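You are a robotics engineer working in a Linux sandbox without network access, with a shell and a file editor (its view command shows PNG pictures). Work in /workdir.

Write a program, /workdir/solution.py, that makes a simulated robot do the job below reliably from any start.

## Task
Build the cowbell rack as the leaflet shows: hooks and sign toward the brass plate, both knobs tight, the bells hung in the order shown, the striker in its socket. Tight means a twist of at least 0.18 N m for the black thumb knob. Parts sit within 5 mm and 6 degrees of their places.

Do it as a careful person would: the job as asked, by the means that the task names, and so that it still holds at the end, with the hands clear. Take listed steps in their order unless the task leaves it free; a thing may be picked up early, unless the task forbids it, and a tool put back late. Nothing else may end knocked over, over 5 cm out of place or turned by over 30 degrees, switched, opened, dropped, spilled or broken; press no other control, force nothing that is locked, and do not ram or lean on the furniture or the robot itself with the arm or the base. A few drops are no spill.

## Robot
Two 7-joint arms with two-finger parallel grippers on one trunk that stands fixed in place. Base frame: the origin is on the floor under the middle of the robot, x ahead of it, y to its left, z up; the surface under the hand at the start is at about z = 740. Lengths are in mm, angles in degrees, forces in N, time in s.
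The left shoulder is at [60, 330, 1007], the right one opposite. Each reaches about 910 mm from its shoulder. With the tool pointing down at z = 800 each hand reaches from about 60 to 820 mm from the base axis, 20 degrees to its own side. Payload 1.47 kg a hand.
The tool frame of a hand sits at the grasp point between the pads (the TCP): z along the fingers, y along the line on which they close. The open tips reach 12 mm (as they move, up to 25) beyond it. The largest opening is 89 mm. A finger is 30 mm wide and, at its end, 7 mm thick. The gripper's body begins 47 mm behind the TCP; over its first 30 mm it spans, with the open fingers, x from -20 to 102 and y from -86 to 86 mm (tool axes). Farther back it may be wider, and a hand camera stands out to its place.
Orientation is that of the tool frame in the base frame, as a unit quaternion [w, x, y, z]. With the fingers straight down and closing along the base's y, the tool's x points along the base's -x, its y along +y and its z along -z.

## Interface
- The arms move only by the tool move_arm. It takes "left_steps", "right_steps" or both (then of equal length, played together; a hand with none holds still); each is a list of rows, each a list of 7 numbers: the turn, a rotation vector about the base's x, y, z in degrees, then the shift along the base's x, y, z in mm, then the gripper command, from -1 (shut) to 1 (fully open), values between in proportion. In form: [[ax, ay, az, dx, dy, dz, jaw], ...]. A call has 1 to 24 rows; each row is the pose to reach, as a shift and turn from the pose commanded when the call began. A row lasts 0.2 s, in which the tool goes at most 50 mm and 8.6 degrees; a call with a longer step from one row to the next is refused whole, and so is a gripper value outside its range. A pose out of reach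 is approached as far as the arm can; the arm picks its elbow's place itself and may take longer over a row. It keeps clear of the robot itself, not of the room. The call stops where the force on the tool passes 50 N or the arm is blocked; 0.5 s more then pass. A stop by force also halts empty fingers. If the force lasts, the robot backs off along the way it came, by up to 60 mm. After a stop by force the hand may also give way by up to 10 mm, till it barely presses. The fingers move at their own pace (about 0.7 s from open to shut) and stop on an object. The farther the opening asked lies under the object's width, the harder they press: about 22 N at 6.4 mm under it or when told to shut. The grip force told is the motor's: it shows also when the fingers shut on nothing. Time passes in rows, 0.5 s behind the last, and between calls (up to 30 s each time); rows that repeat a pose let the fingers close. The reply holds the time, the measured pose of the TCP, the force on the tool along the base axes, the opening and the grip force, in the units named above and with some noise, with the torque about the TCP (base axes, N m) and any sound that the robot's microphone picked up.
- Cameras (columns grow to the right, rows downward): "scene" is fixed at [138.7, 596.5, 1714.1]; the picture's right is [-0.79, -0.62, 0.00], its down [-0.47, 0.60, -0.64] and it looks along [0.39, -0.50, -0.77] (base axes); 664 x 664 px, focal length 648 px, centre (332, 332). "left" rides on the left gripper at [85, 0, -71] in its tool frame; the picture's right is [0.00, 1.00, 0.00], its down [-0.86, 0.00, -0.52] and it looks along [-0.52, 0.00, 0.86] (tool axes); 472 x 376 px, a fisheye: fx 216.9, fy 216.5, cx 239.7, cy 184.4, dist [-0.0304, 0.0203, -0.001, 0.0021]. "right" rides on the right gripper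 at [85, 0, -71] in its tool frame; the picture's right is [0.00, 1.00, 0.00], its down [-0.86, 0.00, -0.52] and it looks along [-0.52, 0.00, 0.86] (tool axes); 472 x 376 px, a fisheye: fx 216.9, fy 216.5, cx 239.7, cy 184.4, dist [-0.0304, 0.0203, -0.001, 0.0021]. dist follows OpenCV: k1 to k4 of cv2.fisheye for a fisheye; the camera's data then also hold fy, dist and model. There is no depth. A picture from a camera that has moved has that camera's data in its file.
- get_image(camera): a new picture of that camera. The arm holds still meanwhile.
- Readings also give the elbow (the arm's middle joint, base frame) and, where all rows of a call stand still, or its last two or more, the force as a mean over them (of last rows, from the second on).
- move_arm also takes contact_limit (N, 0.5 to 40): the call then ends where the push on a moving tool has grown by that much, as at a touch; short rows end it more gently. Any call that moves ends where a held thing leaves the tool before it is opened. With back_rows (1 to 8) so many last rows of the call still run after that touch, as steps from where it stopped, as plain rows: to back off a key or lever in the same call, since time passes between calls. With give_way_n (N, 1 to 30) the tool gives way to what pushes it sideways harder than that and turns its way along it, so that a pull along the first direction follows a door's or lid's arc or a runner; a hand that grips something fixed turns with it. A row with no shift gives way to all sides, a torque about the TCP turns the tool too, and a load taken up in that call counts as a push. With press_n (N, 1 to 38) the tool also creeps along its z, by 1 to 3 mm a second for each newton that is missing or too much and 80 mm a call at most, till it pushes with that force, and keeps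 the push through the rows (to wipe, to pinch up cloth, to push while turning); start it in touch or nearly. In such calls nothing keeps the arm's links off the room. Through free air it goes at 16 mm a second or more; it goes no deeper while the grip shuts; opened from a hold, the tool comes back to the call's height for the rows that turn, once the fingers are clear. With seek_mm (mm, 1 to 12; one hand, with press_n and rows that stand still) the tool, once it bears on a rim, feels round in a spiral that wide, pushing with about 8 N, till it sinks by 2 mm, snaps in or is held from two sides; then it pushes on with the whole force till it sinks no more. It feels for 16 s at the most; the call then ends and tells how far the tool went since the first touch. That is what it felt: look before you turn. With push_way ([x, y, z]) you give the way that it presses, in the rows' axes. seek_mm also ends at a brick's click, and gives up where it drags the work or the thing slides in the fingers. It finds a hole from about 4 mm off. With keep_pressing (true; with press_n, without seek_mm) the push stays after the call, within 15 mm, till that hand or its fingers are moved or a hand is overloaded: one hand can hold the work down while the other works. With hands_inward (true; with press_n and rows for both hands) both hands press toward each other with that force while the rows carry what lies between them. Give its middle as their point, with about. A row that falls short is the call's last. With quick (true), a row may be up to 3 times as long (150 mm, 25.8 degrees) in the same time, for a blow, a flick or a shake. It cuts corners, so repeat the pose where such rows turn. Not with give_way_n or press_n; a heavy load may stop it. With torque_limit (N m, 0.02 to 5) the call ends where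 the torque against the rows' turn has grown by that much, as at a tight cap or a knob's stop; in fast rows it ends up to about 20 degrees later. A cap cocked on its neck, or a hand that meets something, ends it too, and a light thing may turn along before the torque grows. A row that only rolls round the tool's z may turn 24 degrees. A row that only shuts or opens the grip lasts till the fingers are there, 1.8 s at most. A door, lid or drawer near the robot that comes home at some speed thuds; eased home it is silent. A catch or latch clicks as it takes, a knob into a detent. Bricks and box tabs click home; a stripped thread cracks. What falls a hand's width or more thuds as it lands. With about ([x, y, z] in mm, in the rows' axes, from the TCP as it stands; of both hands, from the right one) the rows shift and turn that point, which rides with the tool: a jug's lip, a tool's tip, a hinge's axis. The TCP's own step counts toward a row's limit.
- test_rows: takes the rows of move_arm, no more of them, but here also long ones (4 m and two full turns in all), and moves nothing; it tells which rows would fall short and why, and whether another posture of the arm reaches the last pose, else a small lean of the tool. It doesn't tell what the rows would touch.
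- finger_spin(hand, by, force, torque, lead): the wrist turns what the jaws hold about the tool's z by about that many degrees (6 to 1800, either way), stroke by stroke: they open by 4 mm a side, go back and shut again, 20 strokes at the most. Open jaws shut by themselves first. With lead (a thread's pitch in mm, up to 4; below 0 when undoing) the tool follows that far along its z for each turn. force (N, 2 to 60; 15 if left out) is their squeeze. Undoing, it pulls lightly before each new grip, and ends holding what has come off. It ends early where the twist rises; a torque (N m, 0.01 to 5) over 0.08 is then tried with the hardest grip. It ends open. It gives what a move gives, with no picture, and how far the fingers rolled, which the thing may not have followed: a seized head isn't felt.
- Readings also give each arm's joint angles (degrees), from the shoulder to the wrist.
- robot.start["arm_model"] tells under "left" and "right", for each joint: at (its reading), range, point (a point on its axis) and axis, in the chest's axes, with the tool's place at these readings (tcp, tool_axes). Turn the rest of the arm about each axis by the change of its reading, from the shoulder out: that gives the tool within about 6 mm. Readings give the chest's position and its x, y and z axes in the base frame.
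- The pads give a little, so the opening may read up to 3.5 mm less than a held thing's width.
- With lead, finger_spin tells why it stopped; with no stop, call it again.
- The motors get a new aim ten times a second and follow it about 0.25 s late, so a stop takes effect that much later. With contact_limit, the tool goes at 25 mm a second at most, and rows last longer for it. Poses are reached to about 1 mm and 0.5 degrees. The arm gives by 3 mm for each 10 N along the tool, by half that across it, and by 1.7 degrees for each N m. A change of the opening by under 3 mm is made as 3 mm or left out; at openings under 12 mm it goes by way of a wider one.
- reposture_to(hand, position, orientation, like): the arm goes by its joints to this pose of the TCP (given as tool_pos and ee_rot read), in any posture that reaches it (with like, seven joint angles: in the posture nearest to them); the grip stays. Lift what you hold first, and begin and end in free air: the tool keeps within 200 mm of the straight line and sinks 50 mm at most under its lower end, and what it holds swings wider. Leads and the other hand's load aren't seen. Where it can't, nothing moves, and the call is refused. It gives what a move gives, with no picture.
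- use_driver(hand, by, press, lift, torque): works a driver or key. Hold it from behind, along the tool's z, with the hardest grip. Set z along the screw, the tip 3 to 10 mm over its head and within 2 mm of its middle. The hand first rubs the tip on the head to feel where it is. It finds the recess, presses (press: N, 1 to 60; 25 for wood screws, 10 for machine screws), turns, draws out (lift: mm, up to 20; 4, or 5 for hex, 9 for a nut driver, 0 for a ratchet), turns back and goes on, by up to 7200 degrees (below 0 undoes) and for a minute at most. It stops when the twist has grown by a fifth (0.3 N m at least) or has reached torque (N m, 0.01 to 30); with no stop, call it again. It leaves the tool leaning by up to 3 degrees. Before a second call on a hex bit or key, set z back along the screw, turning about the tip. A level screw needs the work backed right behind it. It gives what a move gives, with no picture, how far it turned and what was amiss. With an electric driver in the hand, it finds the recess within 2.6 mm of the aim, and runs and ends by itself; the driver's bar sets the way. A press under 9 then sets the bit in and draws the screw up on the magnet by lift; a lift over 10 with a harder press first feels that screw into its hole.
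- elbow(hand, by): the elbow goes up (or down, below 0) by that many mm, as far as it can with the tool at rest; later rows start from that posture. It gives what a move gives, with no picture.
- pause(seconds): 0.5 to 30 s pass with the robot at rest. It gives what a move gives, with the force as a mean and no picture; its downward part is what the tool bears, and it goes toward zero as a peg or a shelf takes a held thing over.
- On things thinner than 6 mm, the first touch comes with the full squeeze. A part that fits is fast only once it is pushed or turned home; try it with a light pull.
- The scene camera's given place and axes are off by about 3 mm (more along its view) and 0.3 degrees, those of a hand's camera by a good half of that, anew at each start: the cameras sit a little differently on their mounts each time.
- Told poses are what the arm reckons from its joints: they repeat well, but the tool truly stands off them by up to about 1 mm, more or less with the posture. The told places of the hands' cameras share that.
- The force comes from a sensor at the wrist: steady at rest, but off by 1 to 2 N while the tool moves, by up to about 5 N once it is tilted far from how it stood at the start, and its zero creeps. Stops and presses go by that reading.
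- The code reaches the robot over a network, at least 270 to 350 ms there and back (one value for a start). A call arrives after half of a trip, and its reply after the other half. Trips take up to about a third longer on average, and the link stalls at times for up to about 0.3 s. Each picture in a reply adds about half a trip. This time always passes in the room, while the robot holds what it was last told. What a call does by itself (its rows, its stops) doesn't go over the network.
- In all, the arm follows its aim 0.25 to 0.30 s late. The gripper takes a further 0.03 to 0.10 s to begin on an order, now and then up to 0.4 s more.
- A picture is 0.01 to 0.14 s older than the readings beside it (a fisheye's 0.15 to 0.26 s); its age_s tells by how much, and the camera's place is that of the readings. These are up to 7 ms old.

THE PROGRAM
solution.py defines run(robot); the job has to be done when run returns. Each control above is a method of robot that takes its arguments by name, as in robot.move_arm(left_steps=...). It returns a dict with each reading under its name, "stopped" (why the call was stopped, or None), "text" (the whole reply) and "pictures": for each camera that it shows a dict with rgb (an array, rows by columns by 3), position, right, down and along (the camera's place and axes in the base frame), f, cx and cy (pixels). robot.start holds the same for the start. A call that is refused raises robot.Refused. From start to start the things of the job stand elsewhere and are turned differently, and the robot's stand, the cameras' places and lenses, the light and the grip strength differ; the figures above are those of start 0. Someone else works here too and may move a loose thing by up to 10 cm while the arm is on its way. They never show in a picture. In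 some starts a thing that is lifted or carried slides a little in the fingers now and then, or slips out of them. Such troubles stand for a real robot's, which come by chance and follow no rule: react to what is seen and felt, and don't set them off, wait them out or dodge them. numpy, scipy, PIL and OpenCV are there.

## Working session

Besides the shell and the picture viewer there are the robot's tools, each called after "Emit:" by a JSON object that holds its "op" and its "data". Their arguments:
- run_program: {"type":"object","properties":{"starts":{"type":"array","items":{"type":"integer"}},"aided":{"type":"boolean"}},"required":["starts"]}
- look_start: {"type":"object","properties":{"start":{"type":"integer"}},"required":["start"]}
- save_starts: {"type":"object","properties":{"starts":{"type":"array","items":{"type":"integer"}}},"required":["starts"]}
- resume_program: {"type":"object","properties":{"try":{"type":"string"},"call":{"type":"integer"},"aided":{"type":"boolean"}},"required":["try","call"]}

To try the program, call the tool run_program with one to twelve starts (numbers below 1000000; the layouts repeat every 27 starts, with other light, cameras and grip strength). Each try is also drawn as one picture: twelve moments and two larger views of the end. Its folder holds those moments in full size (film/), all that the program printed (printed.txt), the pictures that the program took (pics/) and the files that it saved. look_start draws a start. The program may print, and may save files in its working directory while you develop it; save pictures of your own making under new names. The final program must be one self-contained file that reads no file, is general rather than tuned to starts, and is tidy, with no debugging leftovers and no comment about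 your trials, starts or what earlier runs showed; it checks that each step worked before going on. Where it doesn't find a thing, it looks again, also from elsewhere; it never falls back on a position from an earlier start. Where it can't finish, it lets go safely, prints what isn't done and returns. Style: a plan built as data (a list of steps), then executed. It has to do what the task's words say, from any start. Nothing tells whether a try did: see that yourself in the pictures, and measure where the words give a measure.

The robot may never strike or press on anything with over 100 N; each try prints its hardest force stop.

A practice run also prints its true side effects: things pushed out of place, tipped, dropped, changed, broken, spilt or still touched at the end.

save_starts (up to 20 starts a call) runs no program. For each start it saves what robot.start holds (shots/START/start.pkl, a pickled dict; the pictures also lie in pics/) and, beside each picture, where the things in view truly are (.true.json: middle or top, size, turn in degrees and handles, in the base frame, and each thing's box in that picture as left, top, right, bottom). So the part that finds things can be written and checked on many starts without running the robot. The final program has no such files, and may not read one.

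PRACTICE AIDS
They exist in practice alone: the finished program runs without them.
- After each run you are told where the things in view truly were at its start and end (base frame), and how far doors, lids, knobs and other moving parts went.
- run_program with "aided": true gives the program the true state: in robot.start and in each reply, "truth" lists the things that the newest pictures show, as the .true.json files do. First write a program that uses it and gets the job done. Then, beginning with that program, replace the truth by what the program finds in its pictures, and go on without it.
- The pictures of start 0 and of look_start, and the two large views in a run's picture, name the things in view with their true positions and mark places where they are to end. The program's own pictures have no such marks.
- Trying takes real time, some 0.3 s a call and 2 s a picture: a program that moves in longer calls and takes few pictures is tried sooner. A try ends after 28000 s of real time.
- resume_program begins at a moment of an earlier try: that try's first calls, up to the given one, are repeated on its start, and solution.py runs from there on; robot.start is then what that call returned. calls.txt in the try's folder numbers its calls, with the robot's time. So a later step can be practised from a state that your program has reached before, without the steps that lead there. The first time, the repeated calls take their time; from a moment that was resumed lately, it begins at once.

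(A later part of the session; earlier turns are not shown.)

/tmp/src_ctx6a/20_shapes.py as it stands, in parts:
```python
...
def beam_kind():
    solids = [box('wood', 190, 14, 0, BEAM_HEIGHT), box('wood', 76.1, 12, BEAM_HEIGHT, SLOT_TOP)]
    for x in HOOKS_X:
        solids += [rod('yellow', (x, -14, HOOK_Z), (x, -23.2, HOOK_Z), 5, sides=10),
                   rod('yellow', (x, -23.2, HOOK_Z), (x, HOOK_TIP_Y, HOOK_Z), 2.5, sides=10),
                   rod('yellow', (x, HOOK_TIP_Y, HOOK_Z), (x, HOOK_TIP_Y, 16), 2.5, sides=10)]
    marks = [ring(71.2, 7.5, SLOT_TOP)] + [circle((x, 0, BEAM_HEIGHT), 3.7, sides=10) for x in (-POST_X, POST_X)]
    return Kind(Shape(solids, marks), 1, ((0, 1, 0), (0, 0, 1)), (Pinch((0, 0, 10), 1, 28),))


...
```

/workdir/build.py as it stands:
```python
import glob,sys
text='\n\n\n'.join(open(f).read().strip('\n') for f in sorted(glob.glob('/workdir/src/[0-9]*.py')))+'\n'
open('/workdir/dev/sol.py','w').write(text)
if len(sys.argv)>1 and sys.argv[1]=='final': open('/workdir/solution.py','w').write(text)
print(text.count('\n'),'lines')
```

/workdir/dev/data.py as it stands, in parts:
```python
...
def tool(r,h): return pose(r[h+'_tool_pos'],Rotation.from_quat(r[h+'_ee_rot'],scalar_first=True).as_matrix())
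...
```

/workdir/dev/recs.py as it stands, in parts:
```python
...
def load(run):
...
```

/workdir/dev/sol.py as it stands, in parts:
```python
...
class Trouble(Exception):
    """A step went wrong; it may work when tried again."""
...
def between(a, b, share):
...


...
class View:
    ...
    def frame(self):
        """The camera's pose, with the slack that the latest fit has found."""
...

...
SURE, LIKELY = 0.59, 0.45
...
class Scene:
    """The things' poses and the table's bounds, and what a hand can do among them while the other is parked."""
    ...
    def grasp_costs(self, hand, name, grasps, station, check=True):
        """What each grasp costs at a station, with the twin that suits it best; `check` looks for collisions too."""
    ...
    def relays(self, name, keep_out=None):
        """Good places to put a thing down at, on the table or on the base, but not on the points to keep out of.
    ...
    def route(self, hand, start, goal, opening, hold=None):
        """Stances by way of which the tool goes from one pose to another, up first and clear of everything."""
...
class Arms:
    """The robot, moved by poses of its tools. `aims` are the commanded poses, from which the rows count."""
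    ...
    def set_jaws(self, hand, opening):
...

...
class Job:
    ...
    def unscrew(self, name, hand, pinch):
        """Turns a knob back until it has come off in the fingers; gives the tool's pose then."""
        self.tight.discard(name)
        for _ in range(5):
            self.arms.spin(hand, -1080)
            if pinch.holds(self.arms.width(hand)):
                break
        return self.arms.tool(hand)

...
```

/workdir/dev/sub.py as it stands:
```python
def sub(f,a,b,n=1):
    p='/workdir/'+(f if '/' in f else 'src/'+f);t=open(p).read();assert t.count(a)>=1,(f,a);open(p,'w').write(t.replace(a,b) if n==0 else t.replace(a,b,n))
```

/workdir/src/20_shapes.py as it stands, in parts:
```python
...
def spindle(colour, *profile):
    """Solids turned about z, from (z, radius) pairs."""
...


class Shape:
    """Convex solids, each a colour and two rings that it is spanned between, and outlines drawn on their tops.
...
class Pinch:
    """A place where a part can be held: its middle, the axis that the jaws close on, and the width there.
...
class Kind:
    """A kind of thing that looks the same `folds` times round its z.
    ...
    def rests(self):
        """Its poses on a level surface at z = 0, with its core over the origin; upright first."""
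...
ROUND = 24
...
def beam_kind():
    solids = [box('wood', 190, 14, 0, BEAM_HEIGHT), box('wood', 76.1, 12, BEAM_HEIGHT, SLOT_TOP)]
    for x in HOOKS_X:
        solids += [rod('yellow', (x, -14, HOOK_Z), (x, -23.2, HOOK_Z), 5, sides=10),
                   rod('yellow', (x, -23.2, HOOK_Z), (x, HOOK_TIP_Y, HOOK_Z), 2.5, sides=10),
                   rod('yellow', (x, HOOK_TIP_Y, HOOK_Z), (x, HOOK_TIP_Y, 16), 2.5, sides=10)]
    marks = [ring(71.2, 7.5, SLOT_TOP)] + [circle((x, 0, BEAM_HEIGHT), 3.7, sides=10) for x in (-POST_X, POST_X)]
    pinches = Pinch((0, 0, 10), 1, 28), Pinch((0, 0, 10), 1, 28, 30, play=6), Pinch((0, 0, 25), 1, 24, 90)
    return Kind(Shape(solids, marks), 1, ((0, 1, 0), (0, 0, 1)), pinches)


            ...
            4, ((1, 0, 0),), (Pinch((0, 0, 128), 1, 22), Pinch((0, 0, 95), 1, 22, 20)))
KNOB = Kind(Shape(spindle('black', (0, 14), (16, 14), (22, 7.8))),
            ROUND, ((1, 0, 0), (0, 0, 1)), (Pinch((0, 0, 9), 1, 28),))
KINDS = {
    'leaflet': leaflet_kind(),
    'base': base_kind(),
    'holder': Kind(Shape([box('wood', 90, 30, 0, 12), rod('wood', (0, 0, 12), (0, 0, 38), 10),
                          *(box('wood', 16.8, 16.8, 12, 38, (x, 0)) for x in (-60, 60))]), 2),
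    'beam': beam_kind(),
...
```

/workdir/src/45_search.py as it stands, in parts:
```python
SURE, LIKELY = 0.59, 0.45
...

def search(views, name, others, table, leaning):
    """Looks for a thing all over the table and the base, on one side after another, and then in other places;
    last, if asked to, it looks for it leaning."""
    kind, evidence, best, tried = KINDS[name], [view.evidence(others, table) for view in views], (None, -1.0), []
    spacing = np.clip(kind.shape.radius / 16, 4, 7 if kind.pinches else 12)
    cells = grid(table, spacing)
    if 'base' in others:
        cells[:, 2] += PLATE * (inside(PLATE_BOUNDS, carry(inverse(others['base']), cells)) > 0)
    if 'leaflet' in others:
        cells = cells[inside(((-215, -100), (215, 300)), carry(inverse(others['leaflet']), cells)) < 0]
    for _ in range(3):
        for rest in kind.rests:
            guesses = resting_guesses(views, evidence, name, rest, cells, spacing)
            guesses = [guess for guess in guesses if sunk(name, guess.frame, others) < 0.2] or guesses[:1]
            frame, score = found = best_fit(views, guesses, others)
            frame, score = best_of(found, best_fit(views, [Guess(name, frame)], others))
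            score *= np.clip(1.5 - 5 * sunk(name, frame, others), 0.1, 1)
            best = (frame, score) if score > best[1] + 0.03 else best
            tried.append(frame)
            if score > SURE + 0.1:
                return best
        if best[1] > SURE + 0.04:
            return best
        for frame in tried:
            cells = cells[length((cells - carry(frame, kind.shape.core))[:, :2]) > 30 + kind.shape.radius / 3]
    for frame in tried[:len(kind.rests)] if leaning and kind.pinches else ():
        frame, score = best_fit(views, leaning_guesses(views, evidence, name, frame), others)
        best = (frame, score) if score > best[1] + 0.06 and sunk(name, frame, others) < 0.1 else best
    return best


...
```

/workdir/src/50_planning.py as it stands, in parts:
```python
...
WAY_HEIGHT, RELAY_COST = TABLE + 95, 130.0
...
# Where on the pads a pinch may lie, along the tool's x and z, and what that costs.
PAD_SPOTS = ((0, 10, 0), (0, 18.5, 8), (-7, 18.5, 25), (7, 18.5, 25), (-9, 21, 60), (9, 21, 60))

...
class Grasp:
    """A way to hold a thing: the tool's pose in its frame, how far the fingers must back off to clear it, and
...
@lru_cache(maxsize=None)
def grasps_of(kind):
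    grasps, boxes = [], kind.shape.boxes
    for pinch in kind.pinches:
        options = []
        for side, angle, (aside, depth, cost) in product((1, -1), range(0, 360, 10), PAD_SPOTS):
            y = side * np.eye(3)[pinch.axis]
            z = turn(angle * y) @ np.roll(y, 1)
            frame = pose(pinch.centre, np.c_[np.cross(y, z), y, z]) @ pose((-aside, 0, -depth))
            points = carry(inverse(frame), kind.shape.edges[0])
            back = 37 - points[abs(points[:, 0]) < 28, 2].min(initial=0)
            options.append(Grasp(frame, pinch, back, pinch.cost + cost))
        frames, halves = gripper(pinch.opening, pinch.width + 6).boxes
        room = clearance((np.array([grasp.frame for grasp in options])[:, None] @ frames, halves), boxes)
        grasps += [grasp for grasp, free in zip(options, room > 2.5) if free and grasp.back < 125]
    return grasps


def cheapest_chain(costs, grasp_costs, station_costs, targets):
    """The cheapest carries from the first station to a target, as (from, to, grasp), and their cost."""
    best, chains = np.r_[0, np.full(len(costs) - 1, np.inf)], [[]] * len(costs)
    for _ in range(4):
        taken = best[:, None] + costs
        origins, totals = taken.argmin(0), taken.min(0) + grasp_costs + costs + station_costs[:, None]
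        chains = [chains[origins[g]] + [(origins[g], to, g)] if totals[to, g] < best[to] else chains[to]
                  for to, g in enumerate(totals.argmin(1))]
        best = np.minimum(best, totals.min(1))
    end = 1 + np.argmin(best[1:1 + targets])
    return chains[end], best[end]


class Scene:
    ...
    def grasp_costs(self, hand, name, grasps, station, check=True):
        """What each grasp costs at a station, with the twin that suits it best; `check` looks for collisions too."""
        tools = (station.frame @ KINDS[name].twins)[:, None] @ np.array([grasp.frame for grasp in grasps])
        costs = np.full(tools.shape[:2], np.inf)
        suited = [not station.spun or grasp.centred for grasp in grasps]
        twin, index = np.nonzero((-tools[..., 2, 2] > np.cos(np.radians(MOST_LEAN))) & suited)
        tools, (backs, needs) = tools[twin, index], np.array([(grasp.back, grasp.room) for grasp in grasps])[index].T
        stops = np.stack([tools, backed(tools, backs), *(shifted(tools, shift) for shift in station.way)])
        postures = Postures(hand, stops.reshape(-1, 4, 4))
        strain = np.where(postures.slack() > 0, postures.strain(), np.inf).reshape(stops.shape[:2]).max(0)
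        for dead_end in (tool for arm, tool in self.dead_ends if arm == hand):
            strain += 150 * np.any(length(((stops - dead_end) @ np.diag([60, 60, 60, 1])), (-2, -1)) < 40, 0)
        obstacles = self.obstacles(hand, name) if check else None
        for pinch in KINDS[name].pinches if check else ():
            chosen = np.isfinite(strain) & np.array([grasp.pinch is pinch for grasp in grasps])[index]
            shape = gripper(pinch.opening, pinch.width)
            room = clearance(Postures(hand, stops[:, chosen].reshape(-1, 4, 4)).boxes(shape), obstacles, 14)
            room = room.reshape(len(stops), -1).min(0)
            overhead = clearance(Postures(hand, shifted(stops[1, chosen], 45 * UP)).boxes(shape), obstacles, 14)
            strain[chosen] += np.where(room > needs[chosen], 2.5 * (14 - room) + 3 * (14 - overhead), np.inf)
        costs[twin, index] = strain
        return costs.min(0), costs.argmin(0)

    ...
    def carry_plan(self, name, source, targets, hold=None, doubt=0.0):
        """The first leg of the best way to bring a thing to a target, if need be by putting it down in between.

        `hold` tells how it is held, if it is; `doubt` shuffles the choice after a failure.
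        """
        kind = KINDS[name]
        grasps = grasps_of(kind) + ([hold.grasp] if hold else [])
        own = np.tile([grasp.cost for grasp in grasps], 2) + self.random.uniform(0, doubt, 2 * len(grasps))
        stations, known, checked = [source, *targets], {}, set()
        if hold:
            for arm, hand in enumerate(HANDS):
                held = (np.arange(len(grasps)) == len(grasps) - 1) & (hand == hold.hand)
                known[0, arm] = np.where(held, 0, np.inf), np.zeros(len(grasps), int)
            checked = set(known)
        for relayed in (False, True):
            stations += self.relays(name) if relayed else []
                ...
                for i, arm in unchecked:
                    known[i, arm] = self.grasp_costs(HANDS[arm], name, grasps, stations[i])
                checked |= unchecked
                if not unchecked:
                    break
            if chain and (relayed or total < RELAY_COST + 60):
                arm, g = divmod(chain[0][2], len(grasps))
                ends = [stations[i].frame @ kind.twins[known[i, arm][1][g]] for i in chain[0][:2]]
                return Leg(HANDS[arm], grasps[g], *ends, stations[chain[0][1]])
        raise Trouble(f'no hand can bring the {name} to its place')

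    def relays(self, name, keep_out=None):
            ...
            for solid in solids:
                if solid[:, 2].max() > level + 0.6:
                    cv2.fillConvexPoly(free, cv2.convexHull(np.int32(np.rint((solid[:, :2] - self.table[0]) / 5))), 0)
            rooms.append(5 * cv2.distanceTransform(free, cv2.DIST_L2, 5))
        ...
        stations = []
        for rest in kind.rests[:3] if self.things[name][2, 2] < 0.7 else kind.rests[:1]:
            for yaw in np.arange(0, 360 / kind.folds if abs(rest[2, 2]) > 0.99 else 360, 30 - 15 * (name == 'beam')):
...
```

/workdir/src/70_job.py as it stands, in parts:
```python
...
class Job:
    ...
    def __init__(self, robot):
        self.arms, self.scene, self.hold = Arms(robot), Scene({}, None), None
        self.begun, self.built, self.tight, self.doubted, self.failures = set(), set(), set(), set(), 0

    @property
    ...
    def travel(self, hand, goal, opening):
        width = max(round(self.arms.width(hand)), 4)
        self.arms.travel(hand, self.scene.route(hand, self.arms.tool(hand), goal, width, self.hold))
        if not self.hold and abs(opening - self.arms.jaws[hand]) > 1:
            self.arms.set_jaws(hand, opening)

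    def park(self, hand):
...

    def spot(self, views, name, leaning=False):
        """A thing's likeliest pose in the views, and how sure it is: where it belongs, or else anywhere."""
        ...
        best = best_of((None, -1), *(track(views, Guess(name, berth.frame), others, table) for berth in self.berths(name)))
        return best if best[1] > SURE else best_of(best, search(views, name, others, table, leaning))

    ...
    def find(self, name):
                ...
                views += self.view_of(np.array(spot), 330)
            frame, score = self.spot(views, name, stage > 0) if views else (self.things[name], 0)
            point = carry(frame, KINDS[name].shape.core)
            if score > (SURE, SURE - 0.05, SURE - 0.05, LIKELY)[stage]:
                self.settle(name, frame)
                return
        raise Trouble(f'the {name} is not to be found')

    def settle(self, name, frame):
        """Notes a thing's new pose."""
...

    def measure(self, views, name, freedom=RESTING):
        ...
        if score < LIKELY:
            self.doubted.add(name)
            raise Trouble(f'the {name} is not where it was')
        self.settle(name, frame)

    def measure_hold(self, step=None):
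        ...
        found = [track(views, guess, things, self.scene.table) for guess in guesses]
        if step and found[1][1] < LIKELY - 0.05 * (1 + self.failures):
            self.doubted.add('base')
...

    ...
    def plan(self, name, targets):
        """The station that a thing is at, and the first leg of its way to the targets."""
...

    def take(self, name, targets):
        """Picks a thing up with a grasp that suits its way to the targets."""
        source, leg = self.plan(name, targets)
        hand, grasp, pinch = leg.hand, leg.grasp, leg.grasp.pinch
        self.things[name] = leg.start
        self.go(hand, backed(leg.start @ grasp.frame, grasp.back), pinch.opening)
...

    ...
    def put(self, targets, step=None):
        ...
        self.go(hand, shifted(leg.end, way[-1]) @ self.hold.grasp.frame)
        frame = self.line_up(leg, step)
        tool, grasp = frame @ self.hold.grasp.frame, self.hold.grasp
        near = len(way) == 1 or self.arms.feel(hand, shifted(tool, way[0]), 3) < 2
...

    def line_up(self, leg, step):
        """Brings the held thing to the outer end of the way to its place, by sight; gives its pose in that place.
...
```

View /workdir/v/top.png

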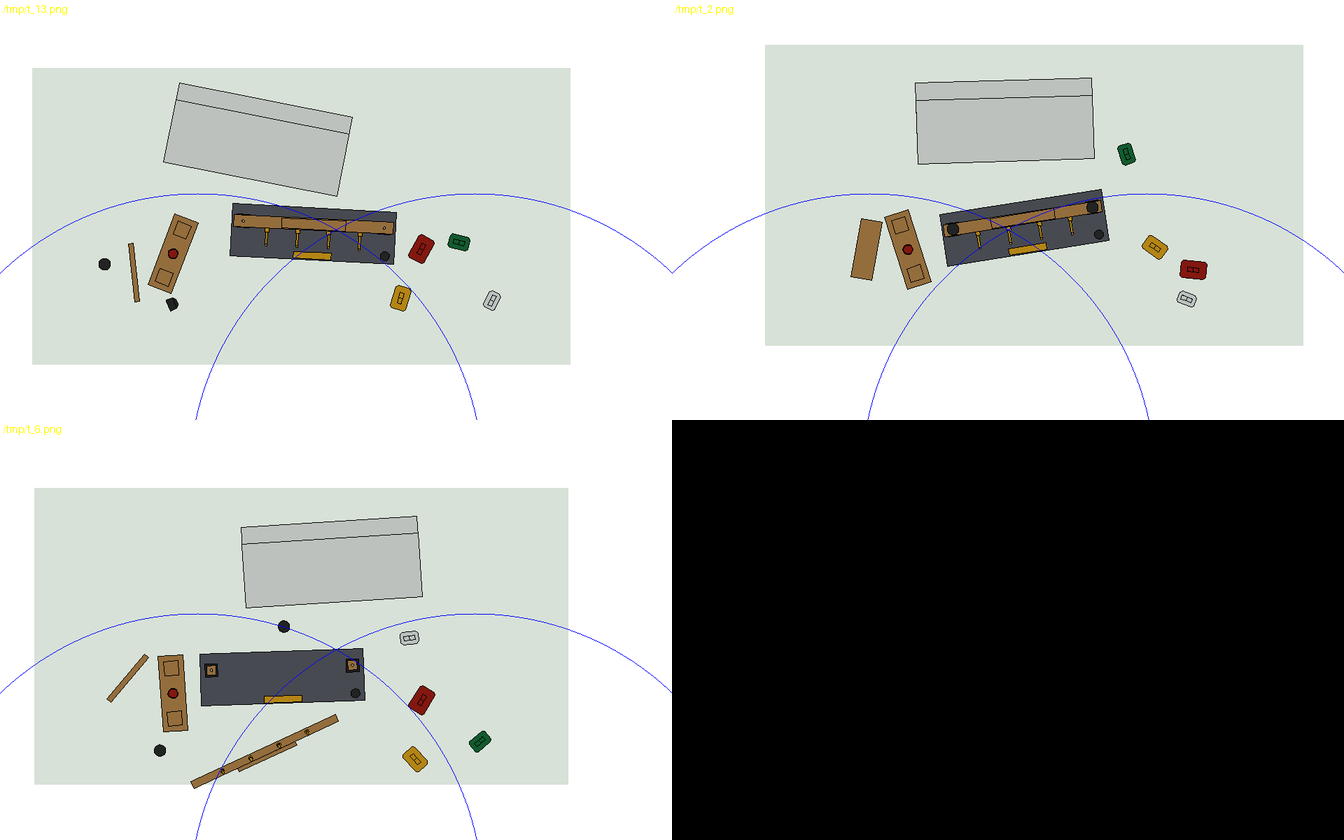

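```bash
cd /workdir; cat > /tmp/e.py <<'E'
import sys;sys.path.insert(0,'dev')
from sub import sub
sub('src/20_shapes.py','''Pinch((0, 0, 10), 1, 28), Pinch((0, 0, 10), 1, 28, 30, play=6), Pinch((0, 0, 25), 1, 24, 90)''','''Pinch((0, 0, 10), 1, 28), Pinch((0, 0, 25), 1, 24, 200)''')
sub('src/20_shapes.py','(Pinch((0, 0, 9), 1, 28),))','(Pinch((0, 0, 9), 1, 28), Pinch((0, 0, 11), 2, 22, 90)))')
sub('src/50_planning.py','''def grasps_of(kind):
    grasps, boxes = [], kind.shape.boxes
    for pinch in kind.pinches:
''','''def grasps_of(kind, play=18):
    grasps, boxes = [], kind.shape.boxes
    for pinch in (replace(pinch, play=play) for pinch in kind.pinches):
''')
sub('src/50_planning.py','''        for pinch in KINDS[name].pinches if check else ():''','''        for pinch in {grasp.pinch for grasp in grasps} if check else ():''')
sub('src/50_planning.py','''        """The first leg of the best way to bring a thing to a target, if need be by putting it down in between.

        `hold` tells how it is held, if it is; `doubt` shuffles the choice after a failure.
        """
        kind = KINDS[name]
        grasps = grasps_of(kind) + ([hold.grasp] if hold else [])
''','''        """The first leg of the best way to bring a thing to a target; where room is short, with the jaws barely open.

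        `hold` tells how it is held, if it is; `doubt` shuffles the choice after a failure.
        """
        legs = [self.first_leg(name, grasps_of(KINDS[name]), source, targets, hold, doubt)]
        if legs[0].cost > 2 * RELAY_COST + 100 or (legs[0].grasp.pinch.cost > RELAY_COST and not hold):
            legs.append(self.first_leg(name, grasps_of(KINDS[name], 6), source, targets, hold, doubt))
        return legs

    def first_leg(self, name, grasps, source, targets, hold, doubt):
        """The cheapest way with these grasps, if need be by putting the thing down in between, begins so."""
        kind, grasps = KINDS[name], grasps + ([hold.grasp] if hold else [])
''')
s=open('src/50_planning.py').read()
a=s.index('        legs = [self.first_leg');b=s.index('    def first_leg')
s=s[:a]+'''        for play in (18, 6):
            leg = self.first_leg(name, grasps_of(KINDS[name], play), source, targets, hold, doubt)
            if leg:
                return leg
        raise Trouble(f'no hand can bring the {name} to its place')

'''+s[b:]
s=s.replace('''stations[chain[0][1]])
        raise Trouble(f'no hand can bring the {name} to its place')
''','''stations[chain[0][1]])
        return None
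''').replace("kind.rests[:3] if self.things","kind.rests if self.things")
open('src/50_planning.py','w').write(s)
sub('src/20_shapes.py','''    pinches = Pinch((0, 0, 10), 1, 28), Pinch((0, 0, 25), 1, 24, 200)
    return Kind(Shape(solids, marks), 1, ((0, 1, 0), (0, 0, 1)), pinches)''','''    return Kind(Shape(solids, marks), 1, ((0, 1, 0), (0, 0, 1)), (Pinch((0, 0, 10), 1, 28),))''')
sub('src/45_search.py','''def search(views, name, others, table, leaning):
    """Looks for a thing all over the table and the base, on one side after another, and then in other places;
    last, if asked to, it looks for it leaning."""''','''def search(views, name, others, table, care):
    """Looks for a thing all over the table and the base, on one side after another, and then in other places.

    Without care, the first clear find will do; with a care of 2, it also looks for the thing leaning.
    """''')
sub('src/45_search.py','if score > SURE + 0.1:','if score > SURE + 0.1 and not care:')
sub('src/45_search.py','if leaning and kind.pinches','if care > 1 and kind.pinches')
sub('src/45_search.py','score > best[1] + 0.03 else best\n            tried','score > best[1] + 0.02 else best\n            tried')
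sub('src/70_job.py','def spot(self, views, name, leaning=False):','def spot(self, views, name, care=0):')
sub('src/70_job.py','others, table, leaning))','others, table, care))')
sub('src/70_job.py','self.spot(views, name, stage > 0)','self.spot(views, name, 1 + stage)')
sub('src/70_job.py','''        source, leg = self.plan(name, targets)
        hand, grasp''','''        self.doubted.add(name)
        source, leg = self.plan(name, targets)
        self.doubted.remove(name)
        hand, grasp''')
E
python /tmp/e.py; python build.py; dev/par.sh dev/mock.py 13:first_knob:1 6:second_knob:2 19 6:first_post:1 2:sign:4 7:second_post:1 13:white_bell:1 23:sign:3
```

```text
1911 lines
Still running in the background as job /tmp/bash_jobs.1000/00dfa2f76204 (pid 6786).
```

```bash
cat /tmp/a.txt /tmp/b.txt | cut -c1-200; cd /workdir; tail -n 3 mock/2:sign:4/log.txt mock/23:sign:3/log.txt | cut -c1-200
```

```text
2:sign:4 11 calls 427 sim 1142 cpu 101 MB 306 {'TROUBLE': 1, 'RELAY': 6, 'FIND': 1}
7:second_post:1 11 calls 466 sim 1212 cpu 94 MB 360 {'TROUBLE': 4, 'RELAY': 10, 'FIND': 5, 'stroke': 1, 'MOCK': 7, 'ASIDE': 1}
13:white_bell:1 11 calls 339 sim 934 cpu 67 MB 361 {'TROUBLE': 1, 'RELAY': 4, 'FIND': 1}
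23:sign:3 11 calls 398 sim 1037 cpu 87 MB 361 {'TROUBLE': 2, 'RELAY': 8, 'FIND': 2, 'ASIDE': 1}
==> mock/2:sign:4/log.txt <==
[425 101s]  misfit striker 0.29 [170.4 -43.9  20.1] [  0.   -0.  -45.4]
[425 101s]   inspect striker True 0.87 | truth d[-0.  -0.5 -0.7] yaw -51 tilt 0
[427 101s] END {'sign', 'red bell', 'second knob', 'striker', 'second post', 'beam', 'white bell', 'yellow bell', 'first knob', 'first post', 'green bell'} t 1142

==> mock/23:sign:3/log.txt <==
[397 86s]  misfit striker 0.23 [173.  -44.6  19.8] [  0.2  -0.  105.4]
[397 87s]   inspect striker True 0.91 | truth d[-0.3 -0.3 -0.7] yaw -177 tilt 0
[398 87s] END {'sign', 'red bell', 'second knob', 'striker', 'second post', 'beam', 'white bell', 'yellow bell', 'first knob', 'first post', 'green bell'} t 1037
```

```bash
cd /workdir; cat /tmp/a.txt | cut -c1-200; grep -vE "^\[[0-9]+ [0-9]+s\]   (track|  move)" mock/13:first_knob:1/log.txt | awk '/slipped/{f=1}f' | sed -E 's/ +/ /g' | cut -c1-160 | head -14; tail -n2 mock/13:first_knob:1/log.txt | cut -c1-200;  grep -E "TROUBLE|MOCK|FIND|RELAY|search" mock/7:second_post:1/log.txt | awk '/slipped/{f=1}f'| sed -E 's/ +/ /g' | cut -c1-150 | head -24
```

```text
[100 39s] TROUBLE a part slipped out of the left hand [(array([476.9, 346.9, 869.1]), [0, 0, 0, 0, 0, 0, 0], 0)] 
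[100 39s] FIND first knob
[106 40s] search first knob 2 0.82 [455.1 405.3 754. ] [ 55.3 77.1 -55.3] | truth d[ 0.2 0.1 -0. ] yaw -51 tilt 0
[106 87s] TROUBLE no hand can bring the first knob to its place [(array([445.2, 398.9, 939.2]), [0, 0, 0, 0, 0, 0, 0], np.float64(88.9))] 
[106 87s] FIND first knob
[111 89s] search first knob 2 0.85 [454.6 405.1 754. ] [ 52.7 78.4 -52.7] | truth d[ 0.1 0. -0. ] yaw -51 tilt 0
[111 138s] TROUBLE no hand can bring the first knob to its place [(array([517.4, 397.8, 939.2]), [0, 0, 0, 0, 0, 0, 0], np.float64(88.9))] 
[111 138s] FIND first knob
[115 140s] search first knob 2 0.85 [454.7 405.1 754. ] [ 52.8 78.3 -52.8] | truth d[ 0. 0.1 -0. ] yaw -51 tilt 0
[115 188s] TROUBLE no hand can bring the first knob to its place [(array([427.8, 449.5, 939.2]), [0, 0, 0, 0, 0, 0, 0], np.float64(88.9))] 
[115 188s] FIND first knob
[119 190s] search first knob 2 0.85 [454.7 405.1 754. ] [ 52.8 78.3 -52.8] | truth d[ 0. 0.1 -0. ] yaw -51 tilt 0
[119 236s] TROUBLE no hand can bring the first knob to its place [(array([517.4, 397.7, 939.2]), [0, 0, 0, 0, 0, 0, 0], np.float64(88.9))] 
[119 236s] FIND first knob
[164 607s]   track first knob 2 0.00 [673.7 220.9 928.1] [ -0.6   0.3 -92.8] moved [0. 0. 0.] [0. 0. 0.] | truth d[-214.9  174.1 -185.1] yaw -51 tilt 0
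[164 607s]   search first knob 2 0.85 [454.6 405.1 754. ] [ 52.4  78.5 -52.4] | truth d[0.  0.1 0. ] yaw -51 tilt 0
[99 39s] TROUBLE a part slipped out of the left hand [(array([689.2, 156.4, 973.7]), [0, 0, 0, 0, 0, 0, 0], 0)] 
[99 39s] FIND second post
[108 42s] search second post 2 0.89 [705.8 124.3 751. ] [ 57.8 75.9 -57.8] | truth d[-0.1 0. 0. ] yaw -58 tilt 0
[108 43s] plan second post left pinch (0, 0, 95) from [730.2 35.8 769.2 -74.6 -9.6 -2.7] to [642. -99.8 788.4 -90. -10. 0. ] RELAY
[110 43s] MOCK collision -4.5 [736.5 51.9 847.9]
[110 43s] MOCK collision -9.6 [732.3 46.7 825.4]
[110 43s] MOCK collision -12.2 [729.5 43.2 810.7]
[110 43s] MOCK collision -13.1 [728.5 42. 805.7]
[110 43s] MOCK collision -13.1 [728.5 42. 805.7]
[111 43s] MOCK collision -13.1 [728.5 42. 805.7]
[111 43s] MOCK collision -13.1 [728.5 42. 805.7]
[117 45s] plan second post held left pinch (0, 0, 95) from [730.1 35.8 799.2 -74.6 -9.6 -2.7] to [642. -99.7 788.2 -90. -10.3 0. ] RELAY
[143 49s] TROUBLE the base is not where it was [(array([ 672. , -270.4, 936. ]), [0, 0, 0, 0, 0, 0, 0], 21)] 
[143 49s] FIND base
[149 50s] search base 2 0.70 [ 634.7 -126.9 740. ] [ 0. 0. -84.1] | truth d[-0. 0.1 0. ] yaw -84 tilt 0
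[153 51s] TROUBLE the base is not where it was [(array([ 672. , -270.6, 936. ]), [0, 0, 0, 0, 0, 0, 0], 21)] 
[153 51s] FIND base
[159 53s] search base 2 0.70 [ 634.7 -126.9 740. ] [ 0. -0. -84.1] | truth d[-0.1 0.1 0. ] yaw -84 tilt 0
[164 54s] TROUBLE the base is not where it was [(array([ 672. , -270.6, 936. ]), [0, 0, 0, 0, 0, 0, 0], 21)] 
[164 54s] FIND base
[170 55s] search base 2 0.70 [ 634.7 -126.9 740. ] [ -0. -0. -84.1] | truth d[-0.1 0.1 0. ] yaw -84 tilt 0
[230 64s] plan second knob left pinch (0, 0, 9) from [653. 333. 767.5 -3.2 0. 0. ] to [ 507. -38. 767.5 -105. 0. -0. ] RELAY
[239 65s] plan second knob held left pinch (0, 0, 9) from [653.1 333. 797.5 -3.2 0. 0. ] to [ 507. -37.9 767.9 -105. -0.6 0.2] RELAY
[274 70s] plan sign left pinch (0, 0, 34) from [637. 401. 784. 19. 0. 0.] to [502. 77. 784. -90. 0. -0.] RELAY
```

```bash
cd /workdir; kill -- -$(cat /tmp/bash_jobs.1000/00dfa2f76204/pid); cat > /tmp/e.py <<'E'
import sys;sys.path.insert(0,'dev')
from sub import sub
sub('src/70_job.py','''        width = max(round(self.arms.width(hand)), 4)
        self.arms.travel(hand, self.scene.route(hand, self.arms.tool(hand), goal, width, self.hold))
        if not self.hold and abs(opening - self.arms.jaws[hand]) > 1:
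            self.arms.set_jaws(hand, opening)
''','''        """Empty jaws narrow before the way, or widen after it."""
        if not self.hold and opening < self.arms.jaws[hand] - 1:
            self.arms.set_jaws(hand, opening)
        width = max(round(self.arms.width(hand)), 4)
        self.arms.travel(hand, self.scene.route(hand, self.arms.tool(hand), goal, width, self.hold))
        if not self.hold and opening > self.arms.jaws[hand] + 1:
            self.arms.set_jaws(hand, opening)
''')
sub('src/70_job.py','''found[1][1] < LIKELY - 0.05 * (1 + self.failures):''','''found[1][1] < LIKELY - 0.05 and self.just_found != 'base':''')
sub('src/70_job.py','''                self.settle(name, frame)
                return
''','''                self.settle(name, frame)
                self.just_found = name
                return
''')
sub('src/70_job.py','''        frame = self.line_up(leg, step)
''','''        frame, self.just_found = self.line_up(leg, step), None
''')
sub('src/70_job.py','''        hand, grasp, pinch = leg.hand, leg.grasp, leg.grasp.pinch
''','''        hand, grasp, pinch, self.just_found = leg.hand, leg.grasp, leg.grasp.pinch, None
''')
sub('src/70_job.py','''        self.arms, self.scene, self.hold = Arms(robot), Scene({}, None), None
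        self.begun, self.built, self.tight, self.doubted, self.failures = set(), set(), set(), set(), 0
''','''        self.arms, self.scene = Arms(robot), Scene({}, None)
        self.begun, self.built, self.tight, self.doubted = set(), set(), set(), set()
        self.hold, self.just_found, self.failures = None, None, 0
''')
E
python /tmp/e.py; python build.py; cd dev; cat > t_p2.py <<'E'
from data import *
import time
T,tb,(n,src,tg)=pickle.load(open(sorted(glob.glob(f'/workdir/mock/{sys.argv[1]}/plan*.pkl'))[0],'rb'));sc=Scene(T,tb);K=KINDS[n]
for play in (18,6):
    G=grasps_of(K,play);c=sc.grasp_costs('left',n,G,src)[0];ok=np.isfinite(c);print(play,len(G),[(p.axis,int(sum(o and g.pinch is p for o,g in zip(ok,G)))) for p in {g.pinch for g in G}])
G=grasps_of(K);t=time.time();R=sc.relays(n);print(len(R),time.time()-t)
C=np.array([np.isfinite(sc.grasp_costs('left',n,G,r)[0]) for r in R]);print(time.time()-t);z=np.array([round(r.frame[2,2]) for r in R])
up,ly,dn=(C[z==k].any(0) for k in(1,0,-1));print(up.sum(),ly.sum(),dn.sum(),(up&ly).sum(),(dn&ly).sum(),[(G[i].pinch.axis,G[i].frame[:3,3].round().tolist(),round(G[i].frame[2,2],2)) for i in np.flatnonzero(up&ly)][:5])
E
python t_p2.py 13:first_knob:1
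```

```text
1916 lines
18 864 [(1, 122), (2, 180)]
6 864 [(2, 180), (1, 122)]
28 0.31209611892700195
14.46239423751831
36 492 66 0 0 []
```

```bash
cd /workdir/dev; cat >> t_p2.py <<'E'
for nm,m in(('up',up),('ly',ly)): print(nm,sorted({(G[i].pinch.axis,int(round(np.degrees(np.arccos(-G[i].frame[2,2]))))) for i in np.flatnonzero(m)}))
print([(r.frame[:3,3].round().tolist(),round(r.frame[2,2])) for r in R][:6]);print(K.rests[1].round(1))
E
python t_p2.py 13:first_knob:1 | tail -7
```

```text
up [(1, 0), (1, 10), (1, 20), (1, 30), (1, 40), (1, 50)]
ly [(1, 40), (1, 50), (1, 60), (1, 70), (1, 80), (1, 90), (1, 100), (1, 110), (1, 120), (1, 130), (1, 140), (2, 90)]
[([452.0, 342.0, 740.0], 1), ([452.0, 117.0, 740.0], 1), ([454.0, 332.0, 754.0], 0), ([444.0, 117.0, 754.0], 0), ([445.0, 323.0, 754.0], 0), ([445.0, 113.0, 754.0], 0)]
[[ 0.  0.  1. -8.]
 [ 0.  1.  0.  0.]
 [-1.  0.  0. 14.]
 [ 0.  0.  0.  1.]]
```

```bash
cd /workdir; cat > /tmp/e.py <<'E'
import sys;sys.path.insert(0,'dev')
from sub import sub
sub('src/20_shapes.py','''KNOB = Kind(Shape(spindle('black', (0, 14), (16, 14), (22, 7.8))),
            ROUND, ((1, 0, 0), (0, 0, 1)), (Pinch((0, 0, 9), 1, 28), Pinch((0, 0, 11), 2, 22, 90)))''',
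'''KNOB = Kind(Shape(spindle('black', (0, 14), (16, 14), (22, 7.8))), ROUND, ((1, 0, 0), (0, 0, 1)),
            (Pinch((0, 0, 9), 1, 28), Pinch((0, 0, 11), 2, 22, 90), *(Pinch((0, 0, z), 1, 28, 90) for z in (6, 14.5))))''')
sub('src/50_planning.py','''(-9, 21, 60), (9, 21, 60))''','''(-9, 21, 60), (9, 21, 60),
             (-3.5, 21, 90), (3.5, 21, 90))''')
sub('src/50_planning.py','''def grasps_of(kind, play=18):
    grasps, boxes = [], kind.shape.boxes
    for pinch in (replace(pinch, play=play) for pinch in kind.pinches):
''','''def grasps_of(kind, awkward=False):
    """The ways to hold a thing: the easy ones, or all of them with the jaws barely open."""
    grasps, boxes = [], kind.shape.boxes
    for pinch in (replace(pinch, play=6) if awkward else pinch for pinch in kind.pinches):
''')
sub('src/50_planning.py','''        grasps += [grasp for grasp, free in zip(options, room > 2.5) if free and grasp.back < 125]
''','''        grasps += [grasp for grasp, free in zip(options, room > 2.5) if free and grasp.back < 125]
''')
sub('src/50_planning.py','''            options.append(Grasp(frame, pinch, back, pinch.cost + cost))
''','''            options.append(Grasp(frame, pinch, back, pinch.cost + cost))
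''')
sub('src/50_planning.py','''    return grasps


def cheapest''','''    return [grasp for grasp in grasps if awkward or max(grasp.pinch.cost, grasp.cost - grasp.pinch.cost) < 90]


def cheapest''')
sub('src/50_planning.py','''        for play in (18, 6):
            leg = self.first_leg(name, grasps_of(KINDS[name], play),''','''        for awkward in (False, True):
            leg = self.first_leg(name, grasps_of(KINDS[name], awkward),''')
sub('src/50_planning.py','''best way to bring a thing to a target; where room is short, with the jaws barely open.''','''best way to bring a thing to a target.''')
sub('src/50_planning.py','''    for _ in range(4):
        taken''','''    for _ in range(5):
        taken''')
E
python /tmp/e.py; python build.py; timeout 560 dev/par.sh dev/mock.py 13:first_knob:1 19 6:second_knob:2 7:second_post:1
```

```text
1918 lines
```

```bash
pkill -f mock.py; sleep 1; cd /workdir; tail -5 /tmp/a.txt /tmp/b.txt; ls mock | head -50; cat dev/par.sh; wc -l src/*; free -m
```

```text
0
1
10
11
12
13
13:first_knob:1
13:striker:1
13:white_bell:1
14
15
16
17
18
19
2
20
21
22
23
23:sign:3
24
25
26
2:red_bell:1
2:sign:4
3
4
5
6
6:beam:1
6:green_bell:2
6:second_knob:2
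6:sign:3
7
7:second_post:1
8
9
#!/bin/bash
# usage: par.sh script a b c ... : splits the arguments over two processes
s=$1; shift; n=$(( ($#+1)/2 )); export OMP_NUM_THREADS=1 OPENBLAS_NUM_THREADS=1
python $s "${@:1:$n}" > /tmp/a.txt 2>&1 & python $s "${@:$((n+1))}" > /tmp/b.txt 2>&1; wait; cat /tmp/a.txt /tmp/b.txt
   25 src/00_head.py
   77 src/10_geometry.py
  256 src/20_shapes.py
  133 src/30_robot.py
  253 src/40_vision.py
  166 src/45_search.py
  281 src/50_planning.py
   70 src/55_sliding.py
  109 src/60_arms.py
  460 src/70_job.py
   49 src/80_plan.py
   17 src/90_run.py
 1896 total
               total        used        free      shared  buff/cache   available
Mem:            3984         276        3786          13          90        3707
Swap:              0           0           0tail: option used in invalid context -- 5
```

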